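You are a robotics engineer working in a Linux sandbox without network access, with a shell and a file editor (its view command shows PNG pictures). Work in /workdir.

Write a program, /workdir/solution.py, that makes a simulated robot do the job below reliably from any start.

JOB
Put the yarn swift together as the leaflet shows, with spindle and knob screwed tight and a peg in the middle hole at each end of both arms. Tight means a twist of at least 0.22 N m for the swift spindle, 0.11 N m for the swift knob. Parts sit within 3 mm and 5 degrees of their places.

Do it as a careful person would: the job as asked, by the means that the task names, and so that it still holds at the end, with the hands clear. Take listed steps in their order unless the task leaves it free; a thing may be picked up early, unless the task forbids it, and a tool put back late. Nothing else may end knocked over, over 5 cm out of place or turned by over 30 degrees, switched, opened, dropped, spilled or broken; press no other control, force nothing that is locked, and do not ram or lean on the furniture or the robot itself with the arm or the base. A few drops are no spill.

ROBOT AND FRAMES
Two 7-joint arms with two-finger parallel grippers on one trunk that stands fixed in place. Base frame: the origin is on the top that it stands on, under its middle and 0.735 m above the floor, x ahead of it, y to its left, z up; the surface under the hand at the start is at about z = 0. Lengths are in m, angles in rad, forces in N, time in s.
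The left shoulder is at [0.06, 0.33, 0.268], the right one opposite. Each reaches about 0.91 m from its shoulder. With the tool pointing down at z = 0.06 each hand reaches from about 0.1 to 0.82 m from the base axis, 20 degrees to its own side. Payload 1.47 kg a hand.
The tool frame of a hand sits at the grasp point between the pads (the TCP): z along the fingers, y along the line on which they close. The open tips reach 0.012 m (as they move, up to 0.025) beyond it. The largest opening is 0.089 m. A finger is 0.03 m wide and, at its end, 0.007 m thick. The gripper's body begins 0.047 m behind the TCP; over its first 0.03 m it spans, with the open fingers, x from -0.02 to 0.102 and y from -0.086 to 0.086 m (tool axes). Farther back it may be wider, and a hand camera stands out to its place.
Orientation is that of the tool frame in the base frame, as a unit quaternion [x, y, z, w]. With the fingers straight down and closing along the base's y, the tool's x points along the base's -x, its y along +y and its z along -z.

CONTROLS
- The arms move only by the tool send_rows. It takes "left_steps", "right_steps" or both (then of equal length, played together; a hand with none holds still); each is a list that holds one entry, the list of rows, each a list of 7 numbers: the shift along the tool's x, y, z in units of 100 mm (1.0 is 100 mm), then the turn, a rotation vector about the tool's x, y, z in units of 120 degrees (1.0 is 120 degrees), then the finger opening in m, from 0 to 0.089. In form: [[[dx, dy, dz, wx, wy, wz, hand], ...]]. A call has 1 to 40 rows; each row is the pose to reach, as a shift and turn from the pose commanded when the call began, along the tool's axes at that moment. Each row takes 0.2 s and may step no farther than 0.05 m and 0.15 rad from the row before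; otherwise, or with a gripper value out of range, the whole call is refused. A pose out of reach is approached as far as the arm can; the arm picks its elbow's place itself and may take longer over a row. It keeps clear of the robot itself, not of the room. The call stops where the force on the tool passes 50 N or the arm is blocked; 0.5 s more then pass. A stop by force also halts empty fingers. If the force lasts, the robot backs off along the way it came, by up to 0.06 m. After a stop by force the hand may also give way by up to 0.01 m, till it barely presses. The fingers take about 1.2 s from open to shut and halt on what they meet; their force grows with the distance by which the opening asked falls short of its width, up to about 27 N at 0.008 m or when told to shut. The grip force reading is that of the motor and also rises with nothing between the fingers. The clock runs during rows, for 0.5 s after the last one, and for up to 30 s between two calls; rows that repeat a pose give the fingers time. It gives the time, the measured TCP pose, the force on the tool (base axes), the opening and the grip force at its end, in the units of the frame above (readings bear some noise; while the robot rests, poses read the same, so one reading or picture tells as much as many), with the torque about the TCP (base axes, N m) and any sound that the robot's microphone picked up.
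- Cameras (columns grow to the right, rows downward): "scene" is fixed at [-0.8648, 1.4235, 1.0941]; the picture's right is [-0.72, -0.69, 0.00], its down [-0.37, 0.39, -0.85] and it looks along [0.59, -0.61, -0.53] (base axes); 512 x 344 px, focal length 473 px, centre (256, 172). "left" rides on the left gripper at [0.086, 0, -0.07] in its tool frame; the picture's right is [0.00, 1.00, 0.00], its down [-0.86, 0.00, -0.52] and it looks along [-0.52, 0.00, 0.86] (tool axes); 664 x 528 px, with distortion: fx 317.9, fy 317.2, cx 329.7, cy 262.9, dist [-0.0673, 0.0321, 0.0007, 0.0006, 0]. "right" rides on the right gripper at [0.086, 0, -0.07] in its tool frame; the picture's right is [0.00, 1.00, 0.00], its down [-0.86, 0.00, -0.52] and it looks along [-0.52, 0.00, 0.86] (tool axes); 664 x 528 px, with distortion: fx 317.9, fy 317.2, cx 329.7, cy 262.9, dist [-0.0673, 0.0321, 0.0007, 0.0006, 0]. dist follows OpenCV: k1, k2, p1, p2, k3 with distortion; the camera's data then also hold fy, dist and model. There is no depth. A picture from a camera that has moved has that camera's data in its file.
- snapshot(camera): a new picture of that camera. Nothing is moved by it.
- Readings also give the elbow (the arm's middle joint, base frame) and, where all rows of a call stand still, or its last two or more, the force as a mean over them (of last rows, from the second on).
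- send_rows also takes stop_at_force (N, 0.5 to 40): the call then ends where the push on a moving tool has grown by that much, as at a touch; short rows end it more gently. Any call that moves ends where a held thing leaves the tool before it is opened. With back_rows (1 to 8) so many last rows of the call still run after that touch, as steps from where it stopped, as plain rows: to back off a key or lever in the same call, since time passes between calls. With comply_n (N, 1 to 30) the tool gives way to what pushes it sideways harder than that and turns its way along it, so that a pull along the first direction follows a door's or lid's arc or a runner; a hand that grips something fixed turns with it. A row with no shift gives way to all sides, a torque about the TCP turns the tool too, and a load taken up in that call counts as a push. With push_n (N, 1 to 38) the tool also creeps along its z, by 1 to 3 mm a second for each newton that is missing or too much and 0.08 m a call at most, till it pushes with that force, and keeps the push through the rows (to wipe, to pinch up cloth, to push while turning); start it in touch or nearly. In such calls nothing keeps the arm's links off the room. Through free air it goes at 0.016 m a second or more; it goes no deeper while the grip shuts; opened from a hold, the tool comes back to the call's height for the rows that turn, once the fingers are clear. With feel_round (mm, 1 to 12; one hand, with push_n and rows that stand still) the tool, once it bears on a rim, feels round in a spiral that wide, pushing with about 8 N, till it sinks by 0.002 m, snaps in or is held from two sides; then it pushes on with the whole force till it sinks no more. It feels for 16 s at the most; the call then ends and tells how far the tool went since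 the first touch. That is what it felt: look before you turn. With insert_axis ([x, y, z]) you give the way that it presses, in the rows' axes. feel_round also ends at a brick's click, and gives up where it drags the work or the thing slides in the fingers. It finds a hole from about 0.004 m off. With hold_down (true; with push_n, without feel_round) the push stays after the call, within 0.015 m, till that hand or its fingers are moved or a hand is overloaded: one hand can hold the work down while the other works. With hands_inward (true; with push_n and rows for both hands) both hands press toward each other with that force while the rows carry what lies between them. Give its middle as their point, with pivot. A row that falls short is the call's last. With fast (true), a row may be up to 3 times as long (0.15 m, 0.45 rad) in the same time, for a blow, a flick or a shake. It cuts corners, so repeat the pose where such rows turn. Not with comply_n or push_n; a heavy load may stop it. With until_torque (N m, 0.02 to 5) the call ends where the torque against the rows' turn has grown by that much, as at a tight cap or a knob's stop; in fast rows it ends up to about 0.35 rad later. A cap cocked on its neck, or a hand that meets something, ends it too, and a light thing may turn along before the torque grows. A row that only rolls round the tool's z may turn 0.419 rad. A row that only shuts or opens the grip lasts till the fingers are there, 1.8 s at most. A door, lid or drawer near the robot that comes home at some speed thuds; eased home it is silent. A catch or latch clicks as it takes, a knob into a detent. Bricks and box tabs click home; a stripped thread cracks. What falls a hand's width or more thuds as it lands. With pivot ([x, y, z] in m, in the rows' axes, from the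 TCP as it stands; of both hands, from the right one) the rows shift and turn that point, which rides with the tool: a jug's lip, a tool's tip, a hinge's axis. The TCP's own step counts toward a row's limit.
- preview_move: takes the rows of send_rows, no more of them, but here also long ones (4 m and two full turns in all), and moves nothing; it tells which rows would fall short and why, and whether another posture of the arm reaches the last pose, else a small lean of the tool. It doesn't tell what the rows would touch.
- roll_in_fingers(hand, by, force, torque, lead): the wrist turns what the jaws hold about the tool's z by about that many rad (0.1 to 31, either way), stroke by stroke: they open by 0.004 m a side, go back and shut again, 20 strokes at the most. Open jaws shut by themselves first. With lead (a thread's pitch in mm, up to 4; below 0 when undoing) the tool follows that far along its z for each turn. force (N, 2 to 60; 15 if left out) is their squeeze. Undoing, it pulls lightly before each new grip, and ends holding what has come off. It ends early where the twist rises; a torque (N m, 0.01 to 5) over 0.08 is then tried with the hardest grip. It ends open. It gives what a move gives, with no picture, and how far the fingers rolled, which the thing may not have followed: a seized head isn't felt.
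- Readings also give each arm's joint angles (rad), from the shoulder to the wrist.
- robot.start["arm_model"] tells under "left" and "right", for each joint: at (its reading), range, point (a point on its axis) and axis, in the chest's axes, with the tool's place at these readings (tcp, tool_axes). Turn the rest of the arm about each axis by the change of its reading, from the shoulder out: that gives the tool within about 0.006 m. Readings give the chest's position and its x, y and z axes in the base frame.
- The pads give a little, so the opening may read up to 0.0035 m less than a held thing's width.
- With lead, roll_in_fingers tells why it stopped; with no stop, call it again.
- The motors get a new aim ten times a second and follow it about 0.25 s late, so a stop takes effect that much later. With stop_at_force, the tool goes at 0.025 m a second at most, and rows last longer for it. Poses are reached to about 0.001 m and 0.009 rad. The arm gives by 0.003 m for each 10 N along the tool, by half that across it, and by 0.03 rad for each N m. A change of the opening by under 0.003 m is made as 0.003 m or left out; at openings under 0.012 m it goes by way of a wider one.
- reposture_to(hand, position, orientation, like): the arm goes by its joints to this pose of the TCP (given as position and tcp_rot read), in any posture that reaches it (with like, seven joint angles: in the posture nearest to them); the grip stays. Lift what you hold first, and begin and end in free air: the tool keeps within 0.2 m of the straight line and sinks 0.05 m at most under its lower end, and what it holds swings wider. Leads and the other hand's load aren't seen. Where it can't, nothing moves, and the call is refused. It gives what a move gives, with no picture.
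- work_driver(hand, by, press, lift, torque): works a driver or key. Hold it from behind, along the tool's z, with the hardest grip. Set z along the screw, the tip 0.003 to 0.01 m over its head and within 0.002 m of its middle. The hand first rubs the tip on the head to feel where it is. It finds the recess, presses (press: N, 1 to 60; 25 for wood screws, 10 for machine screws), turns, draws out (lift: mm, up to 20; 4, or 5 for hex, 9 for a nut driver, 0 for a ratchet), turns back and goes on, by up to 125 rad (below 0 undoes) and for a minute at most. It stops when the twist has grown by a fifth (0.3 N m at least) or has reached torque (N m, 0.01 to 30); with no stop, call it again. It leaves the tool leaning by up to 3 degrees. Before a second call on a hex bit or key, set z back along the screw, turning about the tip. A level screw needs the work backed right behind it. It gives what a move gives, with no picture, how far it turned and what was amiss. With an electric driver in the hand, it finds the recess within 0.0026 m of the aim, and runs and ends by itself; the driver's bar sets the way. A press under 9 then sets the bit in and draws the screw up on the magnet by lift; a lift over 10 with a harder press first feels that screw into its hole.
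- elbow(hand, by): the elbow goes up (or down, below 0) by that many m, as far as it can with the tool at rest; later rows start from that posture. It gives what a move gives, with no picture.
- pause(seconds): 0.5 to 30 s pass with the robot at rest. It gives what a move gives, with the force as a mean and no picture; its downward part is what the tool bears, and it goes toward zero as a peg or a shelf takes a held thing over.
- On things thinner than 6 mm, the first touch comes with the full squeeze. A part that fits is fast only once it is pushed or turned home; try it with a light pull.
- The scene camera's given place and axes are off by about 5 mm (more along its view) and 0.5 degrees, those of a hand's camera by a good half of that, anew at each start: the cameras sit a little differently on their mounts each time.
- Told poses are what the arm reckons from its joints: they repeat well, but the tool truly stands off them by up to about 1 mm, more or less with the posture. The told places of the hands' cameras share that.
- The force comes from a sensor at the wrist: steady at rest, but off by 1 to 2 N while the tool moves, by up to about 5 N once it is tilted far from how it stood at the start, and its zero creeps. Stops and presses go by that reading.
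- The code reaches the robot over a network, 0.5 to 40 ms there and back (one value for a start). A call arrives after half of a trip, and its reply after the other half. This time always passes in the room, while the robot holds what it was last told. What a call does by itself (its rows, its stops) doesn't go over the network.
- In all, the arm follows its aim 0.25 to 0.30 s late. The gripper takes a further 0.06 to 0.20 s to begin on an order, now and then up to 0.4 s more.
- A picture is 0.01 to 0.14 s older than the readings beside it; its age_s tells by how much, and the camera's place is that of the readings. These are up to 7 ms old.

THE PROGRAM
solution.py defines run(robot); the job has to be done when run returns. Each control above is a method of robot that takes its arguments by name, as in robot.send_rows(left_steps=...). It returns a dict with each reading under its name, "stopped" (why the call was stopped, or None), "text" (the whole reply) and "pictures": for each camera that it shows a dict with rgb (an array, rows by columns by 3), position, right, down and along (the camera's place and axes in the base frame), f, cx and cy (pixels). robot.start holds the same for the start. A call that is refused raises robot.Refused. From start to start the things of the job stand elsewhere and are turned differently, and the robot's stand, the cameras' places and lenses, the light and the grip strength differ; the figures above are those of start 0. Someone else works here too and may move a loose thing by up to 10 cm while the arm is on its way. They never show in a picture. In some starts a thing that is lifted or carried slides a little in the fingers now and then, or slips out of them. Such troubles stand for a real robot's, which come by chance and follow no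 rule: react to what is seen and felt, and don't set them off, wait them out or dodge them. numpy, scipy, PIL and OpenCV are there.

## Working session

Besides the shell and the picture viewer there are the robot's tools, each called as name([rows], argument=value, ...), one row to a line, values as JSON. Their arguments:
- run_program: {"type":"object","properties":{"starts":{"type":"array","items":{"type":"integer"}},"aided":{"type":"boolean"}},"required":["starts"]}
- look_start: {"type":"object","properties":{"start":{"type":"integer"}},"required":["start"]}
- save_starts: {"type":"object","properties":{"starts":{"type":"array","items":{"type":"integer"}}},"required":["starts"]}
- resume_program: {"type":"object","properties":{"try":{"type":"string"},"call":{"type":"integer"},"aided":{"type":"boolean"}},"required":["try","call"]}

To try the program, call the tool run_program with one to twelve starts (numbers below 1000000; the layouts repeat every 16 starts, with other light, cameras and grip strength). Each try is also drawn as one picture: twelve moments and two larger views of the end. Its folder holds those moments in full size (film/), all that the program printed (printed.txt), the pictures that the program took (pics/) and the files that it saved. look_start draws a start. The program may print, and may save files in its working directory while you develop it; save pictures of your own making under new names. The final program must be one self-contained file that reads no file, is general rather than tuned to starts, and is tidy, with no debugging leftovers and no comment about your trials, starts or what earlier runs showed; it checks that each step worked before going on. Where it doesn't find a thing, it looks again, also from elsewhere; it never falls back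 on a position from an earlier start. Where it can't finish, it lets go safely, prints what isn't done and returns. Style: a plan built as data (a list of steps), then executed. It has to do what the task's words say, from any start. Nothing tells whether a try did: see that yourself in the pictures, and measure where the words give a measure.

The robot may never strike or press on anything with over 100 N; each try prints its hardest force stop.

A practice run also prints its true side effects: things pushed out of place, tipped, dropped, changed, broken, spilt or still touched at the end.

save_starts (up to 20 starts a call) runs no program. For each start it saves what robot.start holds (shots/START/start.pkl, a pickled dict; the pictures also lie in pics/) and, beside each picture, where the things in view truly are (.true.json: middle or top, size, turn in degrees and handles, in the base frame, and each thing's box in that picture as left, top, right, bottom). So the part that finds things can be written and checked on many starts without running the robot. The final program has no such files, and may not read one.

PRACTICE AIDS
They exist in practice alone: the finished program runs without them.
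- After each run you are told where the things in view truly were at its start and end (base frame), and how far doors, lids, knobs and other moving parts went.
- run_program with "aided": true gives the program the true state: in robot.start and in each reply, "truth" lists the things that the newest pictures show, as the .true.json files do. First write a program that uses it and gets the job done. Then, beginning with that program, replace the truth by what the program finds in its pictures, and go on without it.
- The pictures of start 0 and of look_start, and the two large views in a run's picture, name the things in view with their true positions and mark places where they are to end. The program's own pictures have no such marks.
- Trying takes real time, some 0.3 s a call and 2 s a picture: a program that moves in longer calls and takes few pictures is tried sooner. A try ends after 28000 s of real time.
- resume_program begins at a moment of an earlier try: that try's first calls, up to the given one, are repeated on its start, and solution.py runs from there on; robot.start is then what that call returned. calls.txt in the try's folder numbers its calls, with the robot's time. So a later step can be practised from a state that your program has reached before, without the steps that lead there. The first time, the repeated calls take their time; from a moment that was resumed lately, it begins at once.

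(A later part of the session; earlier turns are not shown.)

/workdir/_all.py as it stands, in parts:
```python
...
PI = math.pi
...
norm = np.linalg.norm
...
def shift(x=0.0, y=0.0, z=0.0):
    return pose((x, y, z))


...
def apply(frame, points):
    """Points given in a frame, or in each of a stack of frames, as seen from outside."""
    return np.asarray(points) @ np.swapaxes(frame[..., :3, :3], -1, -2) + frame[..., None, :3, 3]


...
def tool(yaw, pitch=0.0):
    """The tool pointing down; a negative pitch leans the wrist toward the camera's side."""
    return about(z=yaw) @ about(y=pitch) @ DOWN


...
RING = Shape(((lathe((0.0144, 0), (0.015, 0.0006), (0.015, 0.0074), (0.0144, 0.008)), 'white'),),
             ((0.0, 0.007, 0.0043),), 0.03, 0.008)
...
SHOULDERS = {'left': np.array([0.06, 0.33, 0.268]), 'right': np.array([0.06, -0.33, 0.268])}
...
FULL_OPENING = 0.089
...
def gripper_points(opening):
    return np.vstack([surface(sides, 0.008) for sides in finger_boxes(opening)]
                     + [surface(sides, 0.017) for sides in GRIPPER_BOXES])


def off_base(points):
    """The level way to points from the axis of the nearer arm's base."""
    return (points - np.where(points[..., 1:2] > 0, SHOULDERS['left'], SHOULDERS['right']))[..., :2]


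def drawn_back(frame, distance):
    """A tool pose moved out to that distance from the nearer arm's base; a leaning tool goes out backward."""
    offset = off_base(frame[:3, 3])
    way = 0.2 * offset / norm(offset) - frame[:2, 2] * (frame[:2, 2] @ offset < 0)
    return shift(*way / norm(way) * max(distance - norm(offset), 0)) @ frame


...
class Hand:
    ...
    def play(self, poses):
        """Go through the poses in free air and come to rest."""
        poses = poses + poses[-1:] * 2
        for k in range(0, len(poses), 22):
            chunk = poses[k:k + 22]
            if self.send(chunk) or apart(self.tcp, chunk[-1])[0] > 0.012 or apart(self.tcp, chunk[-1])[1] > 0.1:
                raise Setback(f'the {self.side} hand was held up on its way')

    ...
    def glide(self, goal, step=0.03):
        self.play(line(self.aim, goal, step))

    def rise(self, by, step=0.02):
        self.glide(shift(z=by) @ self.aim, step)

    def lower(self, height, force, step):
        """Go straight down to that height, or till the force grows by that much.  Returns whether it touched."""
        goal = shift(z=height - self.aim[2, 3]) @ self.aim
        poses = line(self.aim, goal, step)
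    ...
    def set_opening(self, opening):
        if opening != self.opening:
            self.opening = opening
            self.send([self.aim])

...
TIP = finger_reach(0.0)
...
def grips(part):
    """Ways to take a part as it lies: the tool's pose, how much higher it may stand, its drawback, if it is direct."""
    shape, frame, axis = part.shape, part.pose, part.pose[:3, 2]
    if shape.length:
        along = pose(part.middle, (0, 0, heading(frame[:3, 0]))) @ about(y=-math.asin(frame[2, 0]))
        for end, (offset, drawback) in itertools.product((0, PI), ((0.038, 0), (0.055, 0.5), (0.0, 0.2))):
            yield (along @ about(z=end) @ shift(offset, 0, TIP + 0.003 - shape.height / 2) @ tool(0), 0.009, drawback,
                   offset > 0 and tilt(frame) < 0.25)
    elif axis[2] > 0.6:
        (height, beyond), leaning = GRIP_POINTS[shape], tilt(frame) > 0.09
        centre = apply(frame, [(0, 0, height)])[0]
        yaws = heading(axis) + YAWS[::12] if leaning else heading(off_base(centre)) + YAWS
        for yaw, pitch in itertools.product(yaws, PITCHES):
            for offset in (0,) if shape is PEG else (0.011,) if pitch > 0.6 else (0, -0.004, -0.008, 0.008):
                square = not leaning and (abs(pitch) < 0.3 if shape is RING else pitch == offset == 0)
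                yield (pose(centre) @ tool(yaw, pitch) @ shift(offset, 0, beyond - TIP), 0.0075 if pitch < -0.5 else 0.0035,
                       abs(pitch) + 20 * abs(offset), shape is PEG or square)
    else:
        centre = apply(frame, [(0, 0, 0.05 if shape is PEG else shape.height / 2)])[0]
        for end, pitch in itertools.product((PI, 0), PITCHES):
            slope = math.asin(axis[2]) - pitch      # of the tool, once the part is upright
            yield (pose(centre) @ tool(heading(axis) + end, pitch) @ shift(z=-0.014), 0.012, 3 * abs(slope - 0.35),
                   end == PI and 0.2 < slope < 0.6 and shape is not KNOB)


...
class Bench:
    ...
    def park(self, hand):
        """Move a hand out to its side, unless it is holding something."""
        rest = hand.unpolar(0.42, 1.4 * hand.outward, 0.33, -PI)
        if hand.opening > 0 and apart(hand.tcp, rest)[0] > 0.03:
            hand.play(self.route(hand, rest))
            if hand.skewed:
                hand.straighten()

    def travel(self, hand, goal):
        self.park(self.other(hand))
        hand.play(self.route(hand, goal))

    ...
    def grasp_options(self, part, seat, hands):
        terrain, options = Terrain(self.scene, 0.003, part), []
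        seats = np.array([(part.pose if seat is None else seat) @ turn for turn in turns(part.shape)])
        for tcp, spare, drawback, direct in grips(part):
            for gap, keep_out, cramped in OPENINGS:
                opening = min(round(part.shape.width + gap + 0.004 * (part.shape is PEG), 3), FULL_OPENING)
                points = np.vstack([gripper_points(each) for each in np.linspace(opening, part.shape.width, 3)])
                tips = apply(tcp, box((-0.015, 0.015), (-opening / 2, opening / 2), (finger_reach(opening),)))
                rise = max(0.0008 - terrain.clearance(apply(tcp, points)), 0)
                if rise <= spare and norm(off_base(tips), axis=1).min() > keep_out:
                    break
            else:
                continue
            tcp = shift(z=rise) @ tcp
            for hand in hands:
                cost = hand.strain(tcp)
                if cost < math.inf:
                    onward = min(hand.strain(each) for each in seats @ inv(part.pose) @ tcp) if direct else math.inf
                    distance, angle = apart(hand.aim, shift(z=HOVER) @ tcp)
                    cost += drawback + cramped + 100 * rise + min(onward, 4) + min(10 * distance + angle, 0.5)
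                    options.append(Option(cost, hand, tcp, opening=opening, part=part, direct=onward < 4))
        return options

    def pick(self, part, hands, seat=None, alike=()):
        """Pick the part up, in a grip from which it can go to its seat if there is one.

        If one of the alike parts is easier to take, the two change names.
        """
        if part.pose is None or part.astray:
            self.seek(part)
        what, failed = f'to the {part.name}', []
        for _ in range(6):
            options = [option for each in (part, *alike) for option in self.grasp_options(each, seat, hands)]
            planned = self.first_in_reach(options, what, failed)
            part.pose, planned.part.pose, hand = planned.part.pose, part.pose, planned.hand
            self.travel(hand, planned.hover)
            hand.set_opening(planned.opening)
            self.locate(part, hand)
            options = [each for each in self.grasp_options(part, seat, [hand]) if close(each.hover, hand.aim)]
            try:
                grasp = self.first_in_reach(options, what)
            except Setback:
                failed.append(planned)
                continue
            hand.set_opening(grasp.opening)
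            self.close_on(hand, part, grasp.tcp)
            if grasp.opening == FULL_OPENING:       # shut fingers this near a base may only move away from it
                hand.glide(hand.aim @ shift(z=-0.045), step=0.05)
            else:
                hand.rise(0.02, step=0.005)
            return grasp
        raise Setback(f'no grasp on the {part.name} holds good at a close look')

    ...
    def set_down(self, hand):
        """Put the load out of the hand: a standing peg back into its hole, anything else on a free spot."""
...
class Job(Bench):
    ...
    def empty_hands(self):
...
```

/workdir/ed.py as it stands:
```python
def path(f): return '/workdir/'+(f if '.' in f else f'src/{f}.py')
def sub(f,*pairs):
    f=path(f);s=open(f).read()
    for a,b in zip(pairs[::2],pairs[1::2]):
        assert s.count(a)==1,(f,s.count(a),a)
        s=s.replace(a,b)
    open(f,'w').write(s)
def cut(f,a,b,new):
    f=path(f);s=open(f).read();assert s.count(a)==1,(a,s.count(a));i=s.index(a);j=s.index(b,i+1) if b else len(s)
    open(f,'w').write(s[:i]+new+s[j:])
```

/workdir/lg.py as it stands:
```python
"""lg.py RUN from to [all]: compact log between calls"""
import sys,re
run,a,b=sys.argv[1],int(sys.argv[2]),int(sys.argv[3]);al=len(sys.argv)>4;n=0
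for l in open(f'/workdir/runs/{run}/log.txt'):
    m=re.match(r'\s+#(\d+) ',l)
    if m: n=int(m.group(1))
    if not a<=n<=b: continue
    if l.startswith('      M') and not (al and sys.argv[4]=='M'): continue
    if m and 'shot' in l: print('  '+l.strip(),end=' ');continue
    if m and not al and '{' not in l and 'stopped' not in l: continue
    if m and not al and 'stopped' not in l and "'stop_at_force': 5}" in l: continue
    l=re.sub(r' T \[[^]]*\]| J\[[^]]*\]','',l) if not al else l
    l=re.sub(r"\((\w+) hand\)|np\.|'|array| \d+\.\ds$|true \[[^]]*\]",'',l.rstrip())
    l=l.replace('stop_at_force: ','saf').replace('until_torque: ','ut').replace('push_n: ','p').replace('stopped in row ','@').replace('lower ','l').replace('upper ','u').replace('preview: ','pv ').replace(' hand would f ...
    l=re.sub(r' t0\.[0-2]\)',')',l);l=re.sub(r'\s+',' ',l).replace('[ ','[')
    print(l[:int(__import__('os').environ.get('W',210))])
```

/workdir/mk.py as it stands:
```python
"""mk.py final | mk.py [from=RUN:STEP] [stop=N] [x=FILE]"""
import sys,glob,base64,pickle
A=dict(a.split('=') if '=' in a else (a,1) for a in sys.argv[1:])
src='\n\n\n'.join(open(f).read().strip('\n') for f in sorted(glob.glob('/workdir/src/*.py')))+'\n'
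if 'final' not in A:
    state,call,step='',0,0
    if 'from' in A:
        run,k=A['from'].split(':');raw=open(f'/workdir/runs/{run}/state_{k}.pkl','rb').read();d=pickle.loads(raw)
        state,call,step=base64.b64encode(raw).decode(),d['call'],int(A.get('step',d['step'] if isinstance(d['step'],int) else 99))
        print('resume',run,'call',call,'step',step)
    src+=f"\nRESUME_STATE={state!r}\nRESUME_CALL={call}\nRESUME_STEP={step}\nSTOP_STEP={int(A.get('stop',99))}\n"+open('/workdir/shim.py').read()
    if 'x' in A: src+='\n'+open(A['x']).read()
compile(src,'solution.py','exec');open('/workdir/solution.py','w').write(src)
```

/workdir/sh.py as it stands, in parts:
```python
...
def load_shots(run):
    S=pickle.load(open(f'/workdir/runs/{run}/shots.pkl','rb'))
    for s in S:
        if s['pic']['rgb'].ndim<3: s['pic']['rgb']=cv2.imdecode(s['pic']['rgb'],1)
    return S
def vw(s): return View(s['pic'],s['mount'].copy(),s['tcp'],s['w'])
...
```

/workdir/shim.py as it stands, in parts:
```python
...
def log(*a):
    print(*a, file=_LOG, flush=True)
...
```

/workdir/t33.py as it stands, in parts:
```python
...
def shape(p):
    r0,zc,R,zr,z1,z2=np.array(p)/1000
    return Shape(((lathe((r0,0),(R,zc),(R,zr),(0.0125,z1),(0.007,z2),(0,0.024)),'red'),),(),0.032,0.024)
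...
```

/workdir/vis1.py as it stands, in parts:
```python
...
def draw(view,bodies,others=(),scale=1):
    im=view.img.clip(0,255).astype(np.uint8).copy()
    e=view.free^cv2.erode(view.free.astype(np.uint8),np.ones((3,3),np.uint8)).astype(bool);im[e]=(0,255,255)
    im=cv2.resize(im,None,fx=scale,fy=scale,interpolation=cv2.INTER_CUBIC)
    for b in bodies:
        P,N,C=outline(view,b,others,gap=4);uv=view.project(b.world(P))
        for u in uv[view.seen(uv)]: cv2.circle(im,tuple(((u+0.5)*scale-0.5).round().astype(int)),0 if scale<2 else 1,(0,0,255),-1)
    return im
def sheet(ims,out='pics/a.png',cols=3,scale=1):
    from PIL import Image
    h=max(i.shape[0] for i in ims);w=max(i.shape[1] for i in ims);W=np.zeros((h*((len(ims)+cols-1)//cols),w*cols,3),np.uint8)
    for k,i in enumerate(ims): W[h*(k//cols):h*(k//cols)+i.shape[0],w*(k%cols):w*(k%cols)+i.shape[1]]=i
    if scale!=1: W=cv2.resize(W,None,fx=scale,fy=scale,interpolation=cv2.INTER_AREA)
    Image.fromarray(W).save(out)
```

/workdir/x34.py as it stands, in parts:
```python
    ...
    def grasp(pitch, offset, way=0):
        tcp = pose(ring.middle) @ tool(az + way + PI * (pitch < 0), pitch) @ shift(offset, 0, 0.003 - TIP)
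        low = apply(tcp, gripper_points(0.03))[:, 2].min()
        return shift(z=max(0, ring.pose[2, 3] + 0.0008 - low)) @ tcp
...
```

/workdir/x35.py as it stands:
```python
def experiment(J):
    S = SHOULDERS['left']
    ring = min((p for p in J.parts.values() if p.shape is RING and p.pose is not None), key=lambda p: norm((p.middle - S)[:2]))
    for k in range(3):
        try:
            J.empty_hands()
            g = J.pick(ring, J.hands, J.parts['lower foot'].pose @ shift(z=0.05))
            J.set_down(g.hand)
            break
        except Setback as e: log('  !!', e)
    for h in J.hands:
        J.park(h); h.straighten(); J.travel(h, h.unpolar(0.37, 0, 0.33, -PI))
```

run_program(starts=[47,39], aided=true)

```text
start 47: the program ran to its end; ended at 207 s after 78 calls; force stops 0; side effects: none; picture: runs/035_start47/film.png
truly, at the start (base frame, m): upper swift foot middle [0.354, 0.211, 0.02], turned -73.0 degrees; bearing ring middle [0.24, 0.366, 0.013], turned 83.0 degrees; swift arm middle [0.455, 0.195, 0.018], turned -90.0 degrees; swift arm middle [0.455, -0.295, 0.018], turned -90.0 degrees; swift peg middle [0.34, -0.31, 0.062], turned -90.0 degrees; swift peg middle [0.34, -0.358, 0.062], turned -90.0 degrees; swift peg middle [0.34, -0.406, 0.062], turned -90.0 degrees; swift peg middle [0.34, -0.454, 0.062], turned -90.0 degrees; swift spindle middle [0.233, -0.01, 0.026], turned 3.0 degrees; swift knob middle [0.298, -0.361, 0.021], turned 79.0 degrees; yarn swift leaflet middle [0.608, -0.074, 0.133], turned -90.0 degrees; lower swift foot middle [0.34, -0.05, 0.02], turned -90.0 degrees; green work board middle [0.34, -0.05, 0.014], turned -90.0 degrees
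truly, at the end (base frame, m): upper swift foot middle [0.354, 0.211, 0.02], turned -73.0 degrees; bearing ring middle [0.266, 0.07, 0.013], turned 79.0 degrees; bearing ring middle [0.24, 0.366, 0.013], turned 83.0 degrees; swift arm middle [0.455, 0.195, 0.018], turned -90.0 degrees; swift arm middle [0.455, -0.295, 0.018], turned -90.0 degrees; swift peg middle [0.34, -0.31, 0.062], turned -90.0 degrees; swift peg middle [0.34, -0.358, 0.062], turned -90.0 degrees; swift peg middle [0.34, -0.406, 0.062], turned -90.0 degrees; swift peg middle [0.34, -0.454, 0.062], turned -90.0 degrees; swift spindle middle [0.234, -0.013, 0.026], turned -78.0 degrees; swift knob middle [0.298, -0.361, 0.021], turned 79.0 degrees; yarn swift leaflet middle [0.608, -0.074, 0.133], turned -90.0 degrees; lower swift foot middle [0.34, -0.05, 0.02], turned -90.0 degrees; green work board middle [0.34, -0.05, 0.014], turned -90.0 degrees
The swift is put together.
calls 78 shots 21 sim 207 cpu 54

start 39: the program ran to its end; ended at 148 s after 67 calls; force stops 0; side effects: none; picture: runs/035_start39/film.png
truly, at the start (base frame, m): upper swift foot middle [0.322, 0.454, 0.019], turned -99.0 degrees; bearing ring middle [0.159, 0.334, 0.013], turned 66.0 degrees; swift arm middle [0.405, 0.295, 0.018], turned -90.0 degrees; swift arm middle [0.405, -0.195, 0.018], turned -90.0 degrees; swift peg middle [0.29, -0.21, 0.062], turned -90.0 degrees; swift peg middle [0.29, -0.258, 0.062], turned -90.0 degrees; swift peg middle [0.29, -0.306, 0.062], turned -90.0 degrees; swift peg middle [0.29, -0.354, 0.062], turned -90.0 degrees; swift spindle middle [0.187, 0.142, 0.026], turned -40.0 degrees; swift knob middle [0.195, -0.25, 0.021], turned -90.0 degrees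; yarn swift leaflet middle [0.56, 0.05, 0.133], turned -90.0 degrees; lower swift foot middle [0.29, 0.05, 0.02], turned -90.0 degrees; green work board middle [0.29, 0.05, 0.014], turned -90.0 degrees
truly, at the end (base frame, m): upper swift foot middle [0.322, 0.454, 0.019], turned -99.0 degrees; bearing ring middle [0.151, 0.336, 0.013], turned 57.0 degrees; bearing ring middle [0.146, 0.493, 0.013], turned 48.0 degrees; swift arm middle [0.405, 0.295, 0.018], turned -90.0 degrees; swift arm middle [0.405, -0.195, 0.018], turned -90.0 degrees; swift peg middle [0.29, -0.21, 0.062], turned -90.0 degrees; swift peg middle [0.29, -0.258, 0.062], turned -90.0 degrees; swift peg middle [0.29, -0.306, 0.062], turned -90.0 degrees; swift peg middle [0.29, -0.354, 0.062], turned -90.0 degrees; swift spindle middle [0.19, 0.143, 0.026], turned 22.0 degrees; swift knob middle [0.195, -0.25, 0.021], turned -90.0 degrees; lower swift foot middle [0.29, 0.05, 0.02], turned -90.0 degrees; green work board middle [0.29, 0.05, 0.014], turned -90.0 degrees
The swift is put together.
Traceback (most recent call last):
  File "solution.py", line 1855, in run
    if 'experiment' in globals(): experiment(JOB)
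                                  ~~~~~~~~~~^^^^^
  File "solution.py", line 1873, in experiment
    J.park(h); h.straighten(); J.travel(h, h.unpolar(0.37, 0, 0.33, -PI))
    ~~~~~~^^^
  File "solution.py", line 1044, in park
    hand.play(self.route(hand, rest))
    ~~~~~~~~~^^^^^^^^^^^^^^^^^^^^^^^^
  File "solution.py", line 870, in play
    raise Setback(f'the {self.side} hand was held up on its way')
<run_path>.Setback: the left hand was held up on its way

calls 67 shots 20 sim 148 cpu 17
```

```bash
cd /workdir && for r in 39 47; do W=200 python lg.py 035_start$r 46 99 all | grep -v "^ search (\(peg\|larm\|uarm\|lfoot\|ufoot\|knob\|block\|spindle\)" | sed 's/ T \[[^]]*\]//' ; echo; done
```

```text
  #46 shot 16 right  #47 107s send r n15 [292.2 47.4 99.5] w88.7 F [-0.4 0.2 0. ] J[0.6, 0.1, 0.4, 2.3, -0.1, 0.7, 2.2]
  #48 shot 17 right  calibrate (right, [-2.1, -3.7, -1.4, -2.6, 1.0, -3.1], q0.94)
 search (lring, (q0.97, (158.4 334.4 9.0 y-0.3), err [-0.6 0.4 0. ] y66 t0))
 search (uring, (q0.99, (145.4 493.5 9.0 y-0.4), err [-13.6 159.5 0. ] y66 t0))
 #49 125s send r n22 [321.6 -620.7 224. ] w88.7 F [-0.4 -0.1 0. ] J[-0.3, -0.3, -0.5, 2.3, -0.2, 1.1, 0.6]
 #50 127s send r n10 [132.5 -743.6 330.4] w88.7 F [-0.2 -0.2 0.1] J[-0.5, -0.3, -0.8, 2.0, -0.2, 1.4, 0.2]
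=== STEP 1 call 50
 pv left row 23 (row 23: the arm would meet the robots body; short by 0.037 m and 0.0 rad; no clear posture reaches the last pose from here; it does with the tool turned by [-0.192, 0.175, 0.052] rad 
 pv right row 19, 20, 21, 22, 23, 24 (row 19: the arm is stretched; short by 0.068 m and 0.052 rad; no clear posture reaches the last pose from here; it does with the tool turned by [0.262, 0.017, -0.
 first_in_reach to the lring: L [0.11, 0.05, 0.04, -3.14, 0.0, 0.55] c6.05 0.048 INDIRECT
 #54 133s send l n22 [295.9 340. 89.1] w88.7 F [0.7 0.8 -1.2] J[-0.2, -0.1, 0.1, 2.6, 0.0, 1.2, -0.0]
 #55 135s send l n7 [167.1 334.9 89. ] w88.7 F [0.3 0.9 -0.9] J[-0.2, -0.6, 0.2, 3.0, 0.1, 1.3, -0.1]
 #56 137s send l n1 [167.1 334.9 88.9] w48.0 F [0.4 0.8 -1. ] J[-0.2, -0.6, 0.2, 3.0, 0.1, 1.3, -0.1]
  #57 shot 18 left  locate (lring, q1.00, (159.1 334.4 9.1 y-2.4), err [0.1 0.4 0.1] y66 t0)
 first_in_reach to the lring: L [0.11, 0.04, 0.04, -3.14, 0.0, 0.55] c5.54 0.048 INDIRECT
 #59 139s send l n3 [167. 334.9 88.9] w48.0 F [0.3 0.9 -0.8] J[-0.2, -0.6, 0.2, 3.0, 0.1, 1.3, -0.1]
 #60 142s send l n13 {saf5} [167. 334.9 39.2] w48.0 F [0.3 1. -1. ] J[-0.2, -0.4, 0.2, 3.0, 0.1, 1.0, -0.1]
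  #61 shot 19 left  #62 143s send l n1 [168.4 335.2 40.6] w27.3 F [1.4 2.4 3.5] J[-0.2, -0.4, 0.2, 3.0, 0.1, 1.0, -0.1]
 close_on (lring, sh0.71, (159.2 334.1 9.2 y-2.4), err [0.2 -0.9 0.2] y65 t0, grip, (8.4 -0.0 31.7 y5.8 t148.7))
 #63 144s send l n6 [167.2 335.3 44.4] w0.0 F [1.1 0.5 0.6] J[-0.2, -0.4, 0.2, 3.0, 0.1, 1.0, -0.1] left hand out of reach, approached as far as the arm can: row 2 (row 2: the arm 
 !! the lring slipped out of the left hand
 #64 145s send l n1 [167.1 335.3 44.4] w13.9 F [0.6 1.1 -1. ] J[-0.2, -0.4, 0.2, 3.0, 0.1, 1.0, -0.1]
 #65 146s send l n5 [167.3 335.3 44.4] w13.9 F [0.7 0.8 -1.3] J[-0.2, -0.4, 0.2, 3.0, 0.1, 1.0, -0.1] left hand out of reach, approached as far as the arm can: row 1 (row 1: the ar
 !! the left hand was held up on its way
 #66 147s send l n19 [167.3 335.3 44.4] w13.9 F [0.5 0.8 -1. ] J[-0.2, -0.4, 0.2, 3.0, 0.1, 1.0, -0.1] left hand out of reach, approached as far as the arm can: row 1 (row 1: the a
 !! the left hand was held up on its way
 #67 148s send l n22 [167.2 335.3 44.4] w13.9 F [0.7 0.8 -1.1] J[-0.2, -0.4, 0.2, 3.0, 0.1, 1.0, -0.1] left hand out of reach, approached as far as the arm can: row 1 (row 1: the a
Traceback (most recent call last):
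 File "solution.py", line 1855, in run
 if experiment in globals(): experiment(JOB)
 ~~~~~~~~~~^^^^^
 File "solution.py", line 1873, in experiment
 J.park(h); h.straighten(); J.travel(h, h.unpolar(0.37, 0, 0.33, -PI))
 ~~~~~~^^^
 File "solution.py", line 1044, in park
 hand.play(self.route(hand, rest))
 ~~~~~~~~~^^^^^^^^^^^^^^^^^^^^^^^^
 File "solution.py", line 870, in play
 raise Setback(fthe {self.side} hand was held up on its way)
<run_path>.Setback: the left hand was held up on its way


 #46 104s send r n15 [342.3 -47.2 100.5] w88.7 F [0. -0.1 0.1] J[0.2, -0.0, 0.6, 2.5, 0.0, 0.7, 2.1]
  #47 shot 17 right  calibrate (right, [2.3, 0.9, 0.2, -4.8, -2.4, -4.7], q0.97)
 search (lring, (q0.99, (240.1 366.6 9.0 y-0.6), err [0.1 0.6 -0. ] y83 t0))
 search (uring, (q0.96, (60.4 249.5 -0.0 y-1.5), err [-179.6 -116.5 -9. ] y83 t0))
 #48 140s send r n22 [204.5 -723.7 308.2] w88.7 F [-0.1 0. -0.1] J[-0.7, -0.2, -0.4, 2.0, -0.1, 1.3, 0.3]
 #49 142s send r n5 [131.1 -744.4 329.4] w88.7 F [-0.2 0.1 0. ] J[-0.8, -0.2, -0.5, 2.0, -0.1, 1.4, 0.1]
=== STEP 1 call 49
 pv left row 20, 21 (row 20: the arm would meet the robots body; short by 0.005 m and 0.035 rad; another posture of the arm reaches the last pose)
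 pv right row 26 (row 26: the arm would meet the robots body; short by 0.03 m and 0.0 rad; another posture of the arm reaches the last pose)
 first_in_reach to the uring: L [0.09, -1.57, 0.03, -3.14, 0.0, 0.55] c7.43 0.089 INDIRECT
 #53 148s send l n22 [290.6 276.2 189.9] w88.7 F [0.2 -0.6 0.9] J[-0.5, -0.6, 0.6, 2.6, 0.3, 1.4, -0.3]
 #54 154s send l n21 [60.2 241.5 81.8] w88.7 F [-0.3 -0.6 0.4] J[1.0, -0.8, 0.7, 3.0, 0.4, 1.4, -0.4]
  #55 shot 18 left  locate (uring, q0.99, (59.7 248.6 -0.0 y-0.7), err [-0.3 -0.4 -0. ] y169 t0)
 pv left row 3 (row 3: the arm would meet the robots body; short by 0.05 m and 0.0 rad; another posture of the arm reaches the last pose)
 first_in_reach to the uring: L [0.09, -1.58, 0.03, -3.14, 0.0, 0.55] c6.96 0.089 INDIRECT
 #58 156s send l n3 [59.6 241.1 81.6] w88.7 F [-0.3 -0.5 0.4] J[1.0, -0.8, 0.7, 3.0, 0.4, 1.4, -0.4]
 #59 159s send l n13 {saf5} [59.9 240.6 30.2] w88.7 F [-0.2 -0.5 0.3] J[1.1, -0.4, 0.6, 3.1, 0.3, 1.0, -0.2]
  #60 shot 19 left  #61 161s send l n1 [59.8 240.5 29.9] w29.2 F [-0.3 -0.5 0.5] J[1.1, -0.4, 0.6, 3.1, 0.3, 1.0, -0.2]
 close_on (uring, sh0.72, (59.6 248.9 -0.3 y-0.7), err [0.6 -0.1 -0.3] y169 t0, grip, (8.4 -0.0 30.2 y-89.7 t148.8))
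 #62 162s send l n3 [60.3 217.5 68.3] w29.2 F [-0.3 -0.5 0. ] J[1.1, -0.5, 0.6, 3.0, 0.3, 1.2, -0.2]
 first_in_reach to set the uring down: L [0.33, -0.92, 0.04, -5.37, 0.43, -0.33] c1.16 
 #64 167s send l n22 [175.3 94.8 301. ] w29.2 F [-0.2 0.2 -0.2] J[1.3, -0.8, 0.0, 2.5, -0.3, 1.4, -1.3]
 #65 171s send l n16 [258.9 70. 69.7] w29.2 F [-0.2 0.1 -0.6] J[1.1, -0.2, -0.1, 2.9, -1.2, 0.5, -1.0]
 #66 175s send l n20 {saf3} [258.7 69.9 39.1] w29.2 F [-0.5 0. -0.2] J[1.1, -0.1, -0.0, 2.8, -1.4, 0.5, -0.8] @17 : TOUCH
 #67 176s send l n1 [258.7 69.9 39.1] w43.2 F [-0.4 0.2 -0.5] J[1.1, -0.1, -0.0, 2.8, -1.4, 0.5, -0.8]
 #68 178s send l n5 [258.5 69.7 89.2] w43.2 F [-0.4 0.1 -0.5] J[1.1, -0.3, -0.0, 2.9, -1.1, 0.6, -1.1]
  #69 shot 20 left  locate (uring, q1.00, (266.4 70.1 9.1 y-90.8), err [0.4 0.1 0.1] y79 t0)
 set_down 
 #70 183s send l n22 [426.7 375.1 198. ] w43.2 F [-0.4 -0.1 0.3] J[0.6, -0.5, -0.5, 2.6, -0.6, 0.9, -0.7]
 #71 188s send l n22 [221.5 705.3 305.5] w43.2 F [-0.1 -0.2 0.6] J[-0.1, -0.4, -0.9, 2.1, -0.4, 1.4, 0.1]
 #72 190s send l n8 [131.6 744.9 329.9] w43.2 F [-0.1 0. 0.4] J[-0.2, -0.4, -1.0, 2.0, -0.3, 1.4, 0.3]
 #73 192s repo l n0 {hand: left, position: [0.1316, 0.7449, 0.3299], orientation: [0.764102778736075, 0.6450867700062412, 0.0030004035814243757, -0.0010001345271415448], like: [-1.4, -0.25, 0.0, 2.0, 
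 #74 193s repo l n0 {hand: left, position: [0.1323, 0.7447, 0.3295], orientation: [0.7650099451939317, 0.6440083721632576, 0.0020000260005070105, -0.003000039000760837], like: [-1.4, -0.25, 0.0, 2.0, 
 #75 197s send l n18 [429.5 330. 330. ] w43.2 F [0. 0. 0.5] J[-0.7, -0.4, 0.5, 2.1, 0.2, 1.4, -0.2]
 #76 198s repo r n0 {hand: right, position: [0.1311, -0.7444, 0.3294], orientation: [0.7631915851348215, -0.6461622070735186, -0.0020005021890821006, -0.0030007532836228683], like: [-1.4, -0.25, 0.0, 
 #77 203s send l n18 [131. 743.3 330.3] w43.2 F [-0.1 -0.1 0.5] J[-1.3, -0.2, -0.1, 2.0, -0.0, 1.4, 0.0]
 #78 207s send r n18 [430.6 -330.5 328.6] w88.7 F [0. -0.1 0. ] J[-0.7, -0.4, 0.5, 2.1, 0.2, 1.4, -0.2]
```

```bash
cd /workdir && grep -A14 "^TRY" runs/034_start39/log.txt | cut -c1-170; python - <<'E'
from sh import *
ims=[]
for run,idx in (('035_start39',(19,)),('034_start39',(19,20)),('035_start47',(19,))):
    S=load_shots(run)
    for i in idx:
        s=S[i];v=vw(s);ims.append(draw(v,[],2)[2*190:2*420,2*180:2*480])
sheet(ims,cols=2)
E
```

```text
TRY (-0.55, -0.008, 0)
      #96 137s send l n22  [296.5 340.   89.8] w88.7 F [ 0.1  1.  -0.9] T [-0.14  0.07  0.08] 
      #97 139s send l n7  [163.5 335.4  89.2] w88.7 F [ 0.7  1.1 -0.9] T [-0.14  0.14  0.08] 
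      #98 shot 18 left
    locate ('lower ring', 'q1.00', '(159.2 334.3 9.1 y2.5 t0.0)', 'err [0.2 0.3 0.1] true [0.159, 0.334, 0.013] y66 t0') 0.1s
      #99 140s send l n3  [163.5 334.   89.1] w88.7 F [ 0.6  0.9 -1.1] T [-0.12  0.14  0.07] 
      #100 144s send l n13 {'stop_at_force': 5} [163.4 333.8  39.7] w88.7 F [ 0.7  1.1 -0.5] T [-0.16  0.09  0.09] 
      #101 shot 19 left
      #102 145s send l n1  [163.7 334.5  39.1] w30.1 F [ 0.5  0.8 -0.7] T [-0.14  0.1   0.09] 
    close_on ('lower ring', 'sh0.89', '(159.1 334.2 9.3 y2.6 t0.0)', 'err [0.1 0.2 0.3] true [0.159, 0.334, 0.013] y66 t0', 'grip', '(11.8 -0.0 27.7 y-0.2 t148.1)') 0.1s
      #103 146s send l n3  [163.7 334.5  39.1] w30.1 F [ 0.5  0.8 -0.6] T [-0.13  0.09  0.09] 
      #104 shot 20 left
      preview: left hand would fall short: row 1 (row 1: the arm would meet the robot's body; short by 0.019 m and 0.0 rad; no clear posture reaches the last pose from he
PV up False
PV back True
```

View /workdir/pics/a.png

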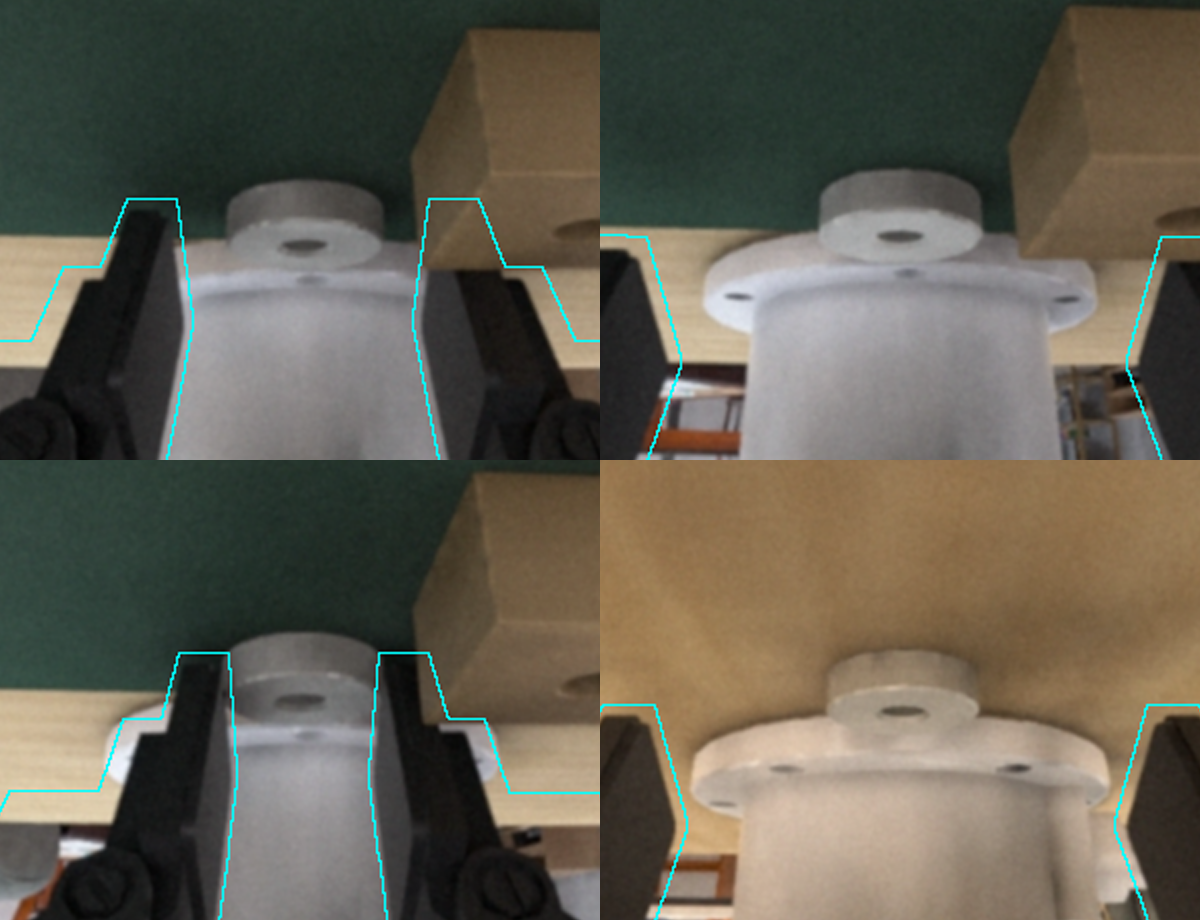

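```bash
cd /workdir && python - <<'E'
from ed import *
sub('e_work',"""            if grasp.opening == FULL_OPENING:       # shut fingers this near a base may only move away from it
                hand.glide(hand.aim @ shift(z=-0.045), step=0.05)
            else:
                hand.rise(0.02, step=0.005)
""","""            hand.rise(0.02, step=0.005)
""","(0, -0.004, -0.008, 0.008)","(0, -0.004, -0.006, -0.008, 0.008)",
"cost += drawback + cramped + 100 * rise + min(onward, 4) + min(10 * distance + angle, 0.5)",
"""shallow = 100 * rise + 1500 * max(rise - 0.4 * part.shape.height, 0)
                    cost += drawback + cramped + shallow + min(onward, 4) + min(10 * distance + angle, 0.5)""")
sub('d_hand',"""    def rise(self, by, step=0.02):
""",'''    def rise(self, by, step=0.02):
        """Go straight up.  From close by a base, the arm takes shut fingers away only outward and in one stride."""
        distance = norm(off_base(self.aim[:3, 3]))
        if distance < 0.118:
            self.play([drawn_back(shift(z=0.03) @ self.aim, distance + 0.035)])
''')
open('/workdir/x35.py','w').write('''def experiment(J):
    S = SHOULDERS['left']
    ring = min((p for p in J.parts.values() if p.shape is RING and p.pose is not None), key=lambda p: norm((p.middle - S)[:2]))
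    for k in range(3):
        try:
            J.empty_hands()
            g = J.pick(ring, J.hands, J.parts['lower foot'].pose @ shift(z=0.05))
            J.set_down(g.hand)
            break
        except Setback as e: log('  !!', e)
    h = J.left; J.park(h); h.set_opening(0.03)
    for pitch in (0, -0.25, -0.55, 0.55):
        J.travel(h, shift(0.2, 0.66, 0.02) @ tool(PI + 1.15, pitch) @ shift(z=-TIP))
        h.lower(0.02, 1.5, 0.0005); log('TOUCH', pitch, h.force, 'model low %.1f' % (1000 * apply(h.tcp, gripper_points(0.03))[:, 2].min()), 'tip', apply(h.tcp, [(0, 0, TIP)])[0, 2] * 1000)
        h.rise(0.03)
''')
E
cd /workdir; python mk.py stop=1 x=x35.py
```

```text
(no output)
```

run_program(starts=[63,39], aided=true)

```text
start 63: the program ran to its end; ended at 250 s after 88 calls; force stops 0; side effects: none; picture: runs/036_start63/film.png
truly, at the start (base frame, m): upper swift foot middle [0.354, 0.211, 0.02], turned -73.0 degrees; bearing ring middle [0.059, 0.249, 0.004], turned 169.0 degrees; bearing ring middle [0.24, 0.366, 0.013], turned 83.0 degrees; swift arm middle [0.455, 0.195, 0.018], turned -90.0 degrees; swift arm middle [0.455, -0.295, 0.018], turned -90.0 degrees; swift peg middle [0.34, -0.31, 0.062], turned -90.0 degrees; swift peg middle [0.34, -0.358, 0.062], turned -90.0 degrees; swift peg middle [0.34, -0.406, 0.062], turned -90.0 degrees; swift peg middle [0.34, -0.454, 0.062], turned -90.0 degrees; swift spindle middle [0.233, -0.01, 0.026], turned 3.0 degrees; swift knob middle [0.298, -0.361, 0.021], turned 79.0 degrees; yarn swift leaflet middle [0.608, -0.074, 0.133], turned -90.0 degrees; lower swift foot middle [0.34, -0.05, 0.02], turned -90.0 degrees; green work board middle [0.34, -0.05, 0.014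], turned -90.0 degrees
truly, at the end (base frame, m): upper swift foot middle [0.354, 0.211, 0.02], turned -73.0 degrees; bearing ring middle [0.268, 0.069, 0.013], turned 78.0 degrees; bearing ring middle [0.24, 0.366, 0.013], turned 83.0 degrees; swift arm middle [0.455, 0.195, 0.018], turned -90.0 degrees; swift arm middle [0.455, -0.295, 0.018], turned -90.0 degrees; swift peg middle [0.34, -0.31, 0.062], turned -90.0 degrees; swift peg middle [0.34, -0.358, 0.062], turned -90.0 degrees; swift peg middle [0.34, -0.406, 0.062], turned -90.0 degrees; swift peg middle [0.34, -0.454, 0.062], turned -90.0 degrees; swift spindle middle [0.234, -0.013, 0.026], turned -78.0 degrees; swift knob middle [0.298, -0.361, 0.021], turned 79.0 degrees
The swift is put together.
calls 88 shots 21 sim 250 cpu 38

start 39: the program ran to its end; ended at 215 s after 85 calls; force stops 0; side effects: none; picture: runs/036_start39/film.png
truly, at the start (base frame, m): upper swift foot middle [0.322, 0.454, 0.019], turned -99.0 degrees; bearing ring middle [0.159, 0.334, 0.013], turned 66.0 degrees; swift arm middle [0.405, 0.295, 0.018], turned -90.0 degrees; swift arm middle [0.405, -0.195, 0.018], turned -90.0 degrees; swift peg middle [0.29, -0.21, 0.062], turned -90.0 degrees; swift peg middle [0.29, -0.258, 0.062], turned -90.0 degrees; swift peg middle [0.29, -0.306, 0.062], turned -90.0 degrees; swift peg middle [0.29, -0.354, 0.062], turned -90.0 degrees; swift spindle middle [0.187, 0.142, 0.026], turned -40.0 degrees; swift knob middle [0.195, -0.25, 0.021], turned -90.0 degrees; yarn swift leaflet middle [0.56, 0.05, 0.133], turned -90.0 degrees; lower swift foot middle [0.29, 0.05, 0.02], turned -90.0 degrees; green work board middle [0.29, 0.05, 0.014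], turned -90.0 degrees
truly, at the end (base frame, m): upper swift foot middle [0.324, 0.454, 0.019], turned -99.0 degrees; bearing ring middle [0.328, 0.291, 0.013], turned -24.0 degrees; bearing ring middle [0.148, 0.494, 0.013], turned 48.0 degrees; swift arm middle [0.407, 0.295, 0.018], turned -90.0 degrees; swift arm middle [0.406, -0.195, 0.018], turned -90.0 degrees; swift peg middle [0.291, -0.21, 0.062], turned -90.0 degrees; swift peg middle [0.291, -0.258, 0.062], turned -90.0 degrees; swift peg middle [0.29, -0.306, 0.062], turned -90.0 degrees; swift peg middle [0.29, -0.354, 0.062], turned -90.0 degrees; swift spindle middle [0.191, 0.144, 0.026], turned 22.0 degrees; swift knob middle [0.196, -0.25, 0.021], turned -90.0 degrees
The swift is put together.
calls 85 shots 21 sim 215 cpu 18
```

```bash
cd /workdir && for r in 39 63; do W=170 python lg.py 036_start$r 50 70 all | grep -v "^ search" | sed 's/ T \[[^]]*\]//;s/ J\[[^]]*\]//' ; grep "^TOUCH" runs/036_start$r/log.txt; done
```

```text
 #50 130s send r n10 [131.1 -745.2 329.9] w88.7 F [-0.6 0. -0.1]
=== STEP 1 call 50
 pv left row 23 (row 23: the arm would meet the robots body; short by 0.037 m and 0.0 rad; no clear posture reaches the last pose from here; it does with the tool turned 
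 pv right row 19, 20, 21, 22, 23, 24 (row 19: the arm is stretched; short by 0.073 m and 0.07 rad; no clear posture reaches the last pose from here; it does with the tool
 first_in_reach to the lring: L [0.1, 0.05, 0.04, -3.14, 0.0, 0.42] c7.10 0.089 INDIRECT
 #54 137s send l n22 [195.1 337.1 86.9] w88.7 F [0.4 1.1 -0.8]
 #55 138s send l n4 [160.9 335.1 89.3] w88.7 F [0.5 0.6 -0.9]
  #56 shot 18 left  locate (lring, q1.00, (159.1 334.4 9.1 y0.8), err [0.1 0.4 0.1] y66 t0)
 first_in_reach to the lring: L [0.1, 0.04, 0.04, -3.14, 0.0, 0.42] c6.59 0.089 INDIRECT
 #58 140s send l n3 [160.8 335.1 89.3] w88.7 F [0.4 0.7 -0.6]
 #59 143s send l n13 {saf5} [161.3 335.2 39. ] w88.7 F [0.5 0.7 -0.5]
  #60 shot 19 left  #61 145s send l n1 [161.3 335.2 38.9] w30.1 F [0.3 0.9 -0.2]
 close_on (lring, sh0.98, (159.1 334.3 9.3 y0.8), err [0.1 -0.7 0.3] y66 t0, grip, (10.1 -0.0 27.8 y2.1 t155.8))
 #62 146s send l n3 [195.4 336.7 68.9] w30.1 F [0.7 0.9 -0.8]
 #63 148s send l n7 [196. 336.3 89.1] w30.1 F [0.5 0.7 -1. ]
 first_in_reach to set the lring down: L [0.27, -0.15, 0.04, -4.51, 0.41, 0.08] c1.00 
 #65 154s send l n22 [326.5 288.1 67.2] w30.1 F [0.2 -0.1 -0.2]
 #66 155s send l n3 [327.4 289. 69.1] w30.1 F [0. 0.2 0. ]
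 #67 159s send l n20 {saf3} [327.7 288.2 38.7] w30.1 F [0.1 0.2 0.3] @18 : TOUCH
 #68 160s send l n1 [327.7 288.2 38.6] w44.0 F [0.3 0. -0.1]
 #69 162s send l n5 [327.6 288.3 88.9] w44.0 F [0.4 0.2 -0.2]
  #70 shot 20 left  locate (lring, q1.00, (327.7 290.3 9.1 y-92.6), err [-0.3 -0.7 0.1] y-24 t0)
 set_down 
TOUCH 0 [ 0.2 -0.5 -0.2] model low -0.2 tip -0.1999500473052057
TOUCH -0.25 [ 0.  -0.3 -0.3] model low -0.2 tip 3.6103905972693675
TOUCH -0.55 [ 0.1 -0.7 -0.7] model low -0.4 tip 7.479701515821221
TOUCH 0.55 [-0.3 -1.1  0.7] model low -0.0 tip 7.851289358427736
 #50 145s send l n22 [289.5 274.1 193.3] w88.8 F [-0.2 -0.5 0.4]
 #51 150s send l n21 [62.6 240.1 83.6] w88.8 F [0. 0. -0.1] left hand out of reach, approached as far as the arm
  #52 shot 18 left  locate (uring, q0.99, (59.2 248.3 0.0 y-5.0), err [0.2 -0.7 0. ] y169 t0)
 pv left row 1, 2, 3 (row 1: the arm would meet the robots body; short by 0.006 m and 0.035 rad; another posture of the arm reaches the last pose)
 first_in_reach to the uring: L [0.09, -1.58, 0.03, -3.14, 0.0, 0.55] c8.23 0.089 INDIRECT
 #55 152s send l n3 [59.4 241.8 83.5] w88.8 F [0. -0.1 -0.3]
 #56 156s send l n14 {saf5} [58.8 242.1 29.8] w88.8 F [-0.1 -0.3 -0.1]
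  #57 shot 19 left  #58 158s send l n1 [58.8 242.1 29.7] w29.2 F [-0.1 -0.4 -0.2]
 close_on (uring, sh0.74, (59.5 248.3 0.1 y-5.0), err [0.5 -0.7 0.1] y169 t0, grip, (10.2 -0.0 28.5 y-86.4 t148.4))
 #59 159s send l n3 [58.3 207.5 60. ] w29.2 F [-0.1 -0.2 -0.3]
 #60 161s send l n7 [58.2 206.7 79.7] w29.2 F [0. -0.2 -0.4]
 first_in_reach to set the uring down: L [0.33, -0.91, 0.04, -5.38, 0.43, -0.34] c1.16 
 #62 166s send l n22 [176. 90.8 316.8] w29.2 F [-0.4 -0.2 -0.4]
 #63 170s send l n17 [262. 70. 68.9] w29.2 F [-0.2 -0.2 -0.3]
 #64 174s send l n20 {saf3} [261.5 69.2 38.8] w29.2 F [-0.3 -0.5 -0.1] @18 : TOUCH
 #65 175s send l n1 [261.5 69.2 38.7] w43.2 F [0. -0.3 -0.4]
 #66 177s send l n5 [261.1 69.9 88.4] w43.2 F [0. -0.3 -0.4]
  #67 shot 20 left  locate (uring, q1.00, (268.2 69.2 9.1 y-93.6), err [0.2 0.2 0.1] y78 t0)
 set_down 
 #68 182s send l n22 [424.9 369.1 196.7] w43.2 F [-0.1 -0.5 -0.3]
 #69 187s send l n22 [238.3 699.3 300.3] w43.2 F [0.1 -0.4 -0.3]
 #70 190s send l n9 [132. 743.4 330.8] w43.2 F [-0.1 -0.3 -0.2]
TOUCH 0 [ 0.  -0.3 -0.2] model low -5.6 tip -5.499800189819673
TOUCH -0.25 [-0.2 -0.2 -0.1] model low -8.7 tip -5.050842770595195
TOUCH -0.55 [-0.2 -0.4 -0.2] model low -9.2 tip -1.2010608712534065
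TOUCH 0.55 [-0.3 -0.3 -0.3] model low -8.9 tip -1.031790316526962
```

```bash
cd /workdir && python - <<'E'
from ed import *
sub('d_hand','''        distance = norm(off_base(self.aim[:3, 3]))
        if distance < 0.118:
            self.play([drawn_back(shift(z=0.03) @ self.aim, distance + 0.035)])
''','''        distance = norm(off_base(self.aim[:3, 3]))
        if (out := min(0.125 - distance, 0.04)) > 0.007:
            self.play([shift(z=math.sqrt(0.048 ** 2 - out ** 2)) @ drawn_back(self.aim, distance + out)])
''')
E
python mk.py; cp -r src src_037
```

```text
(no output)
```

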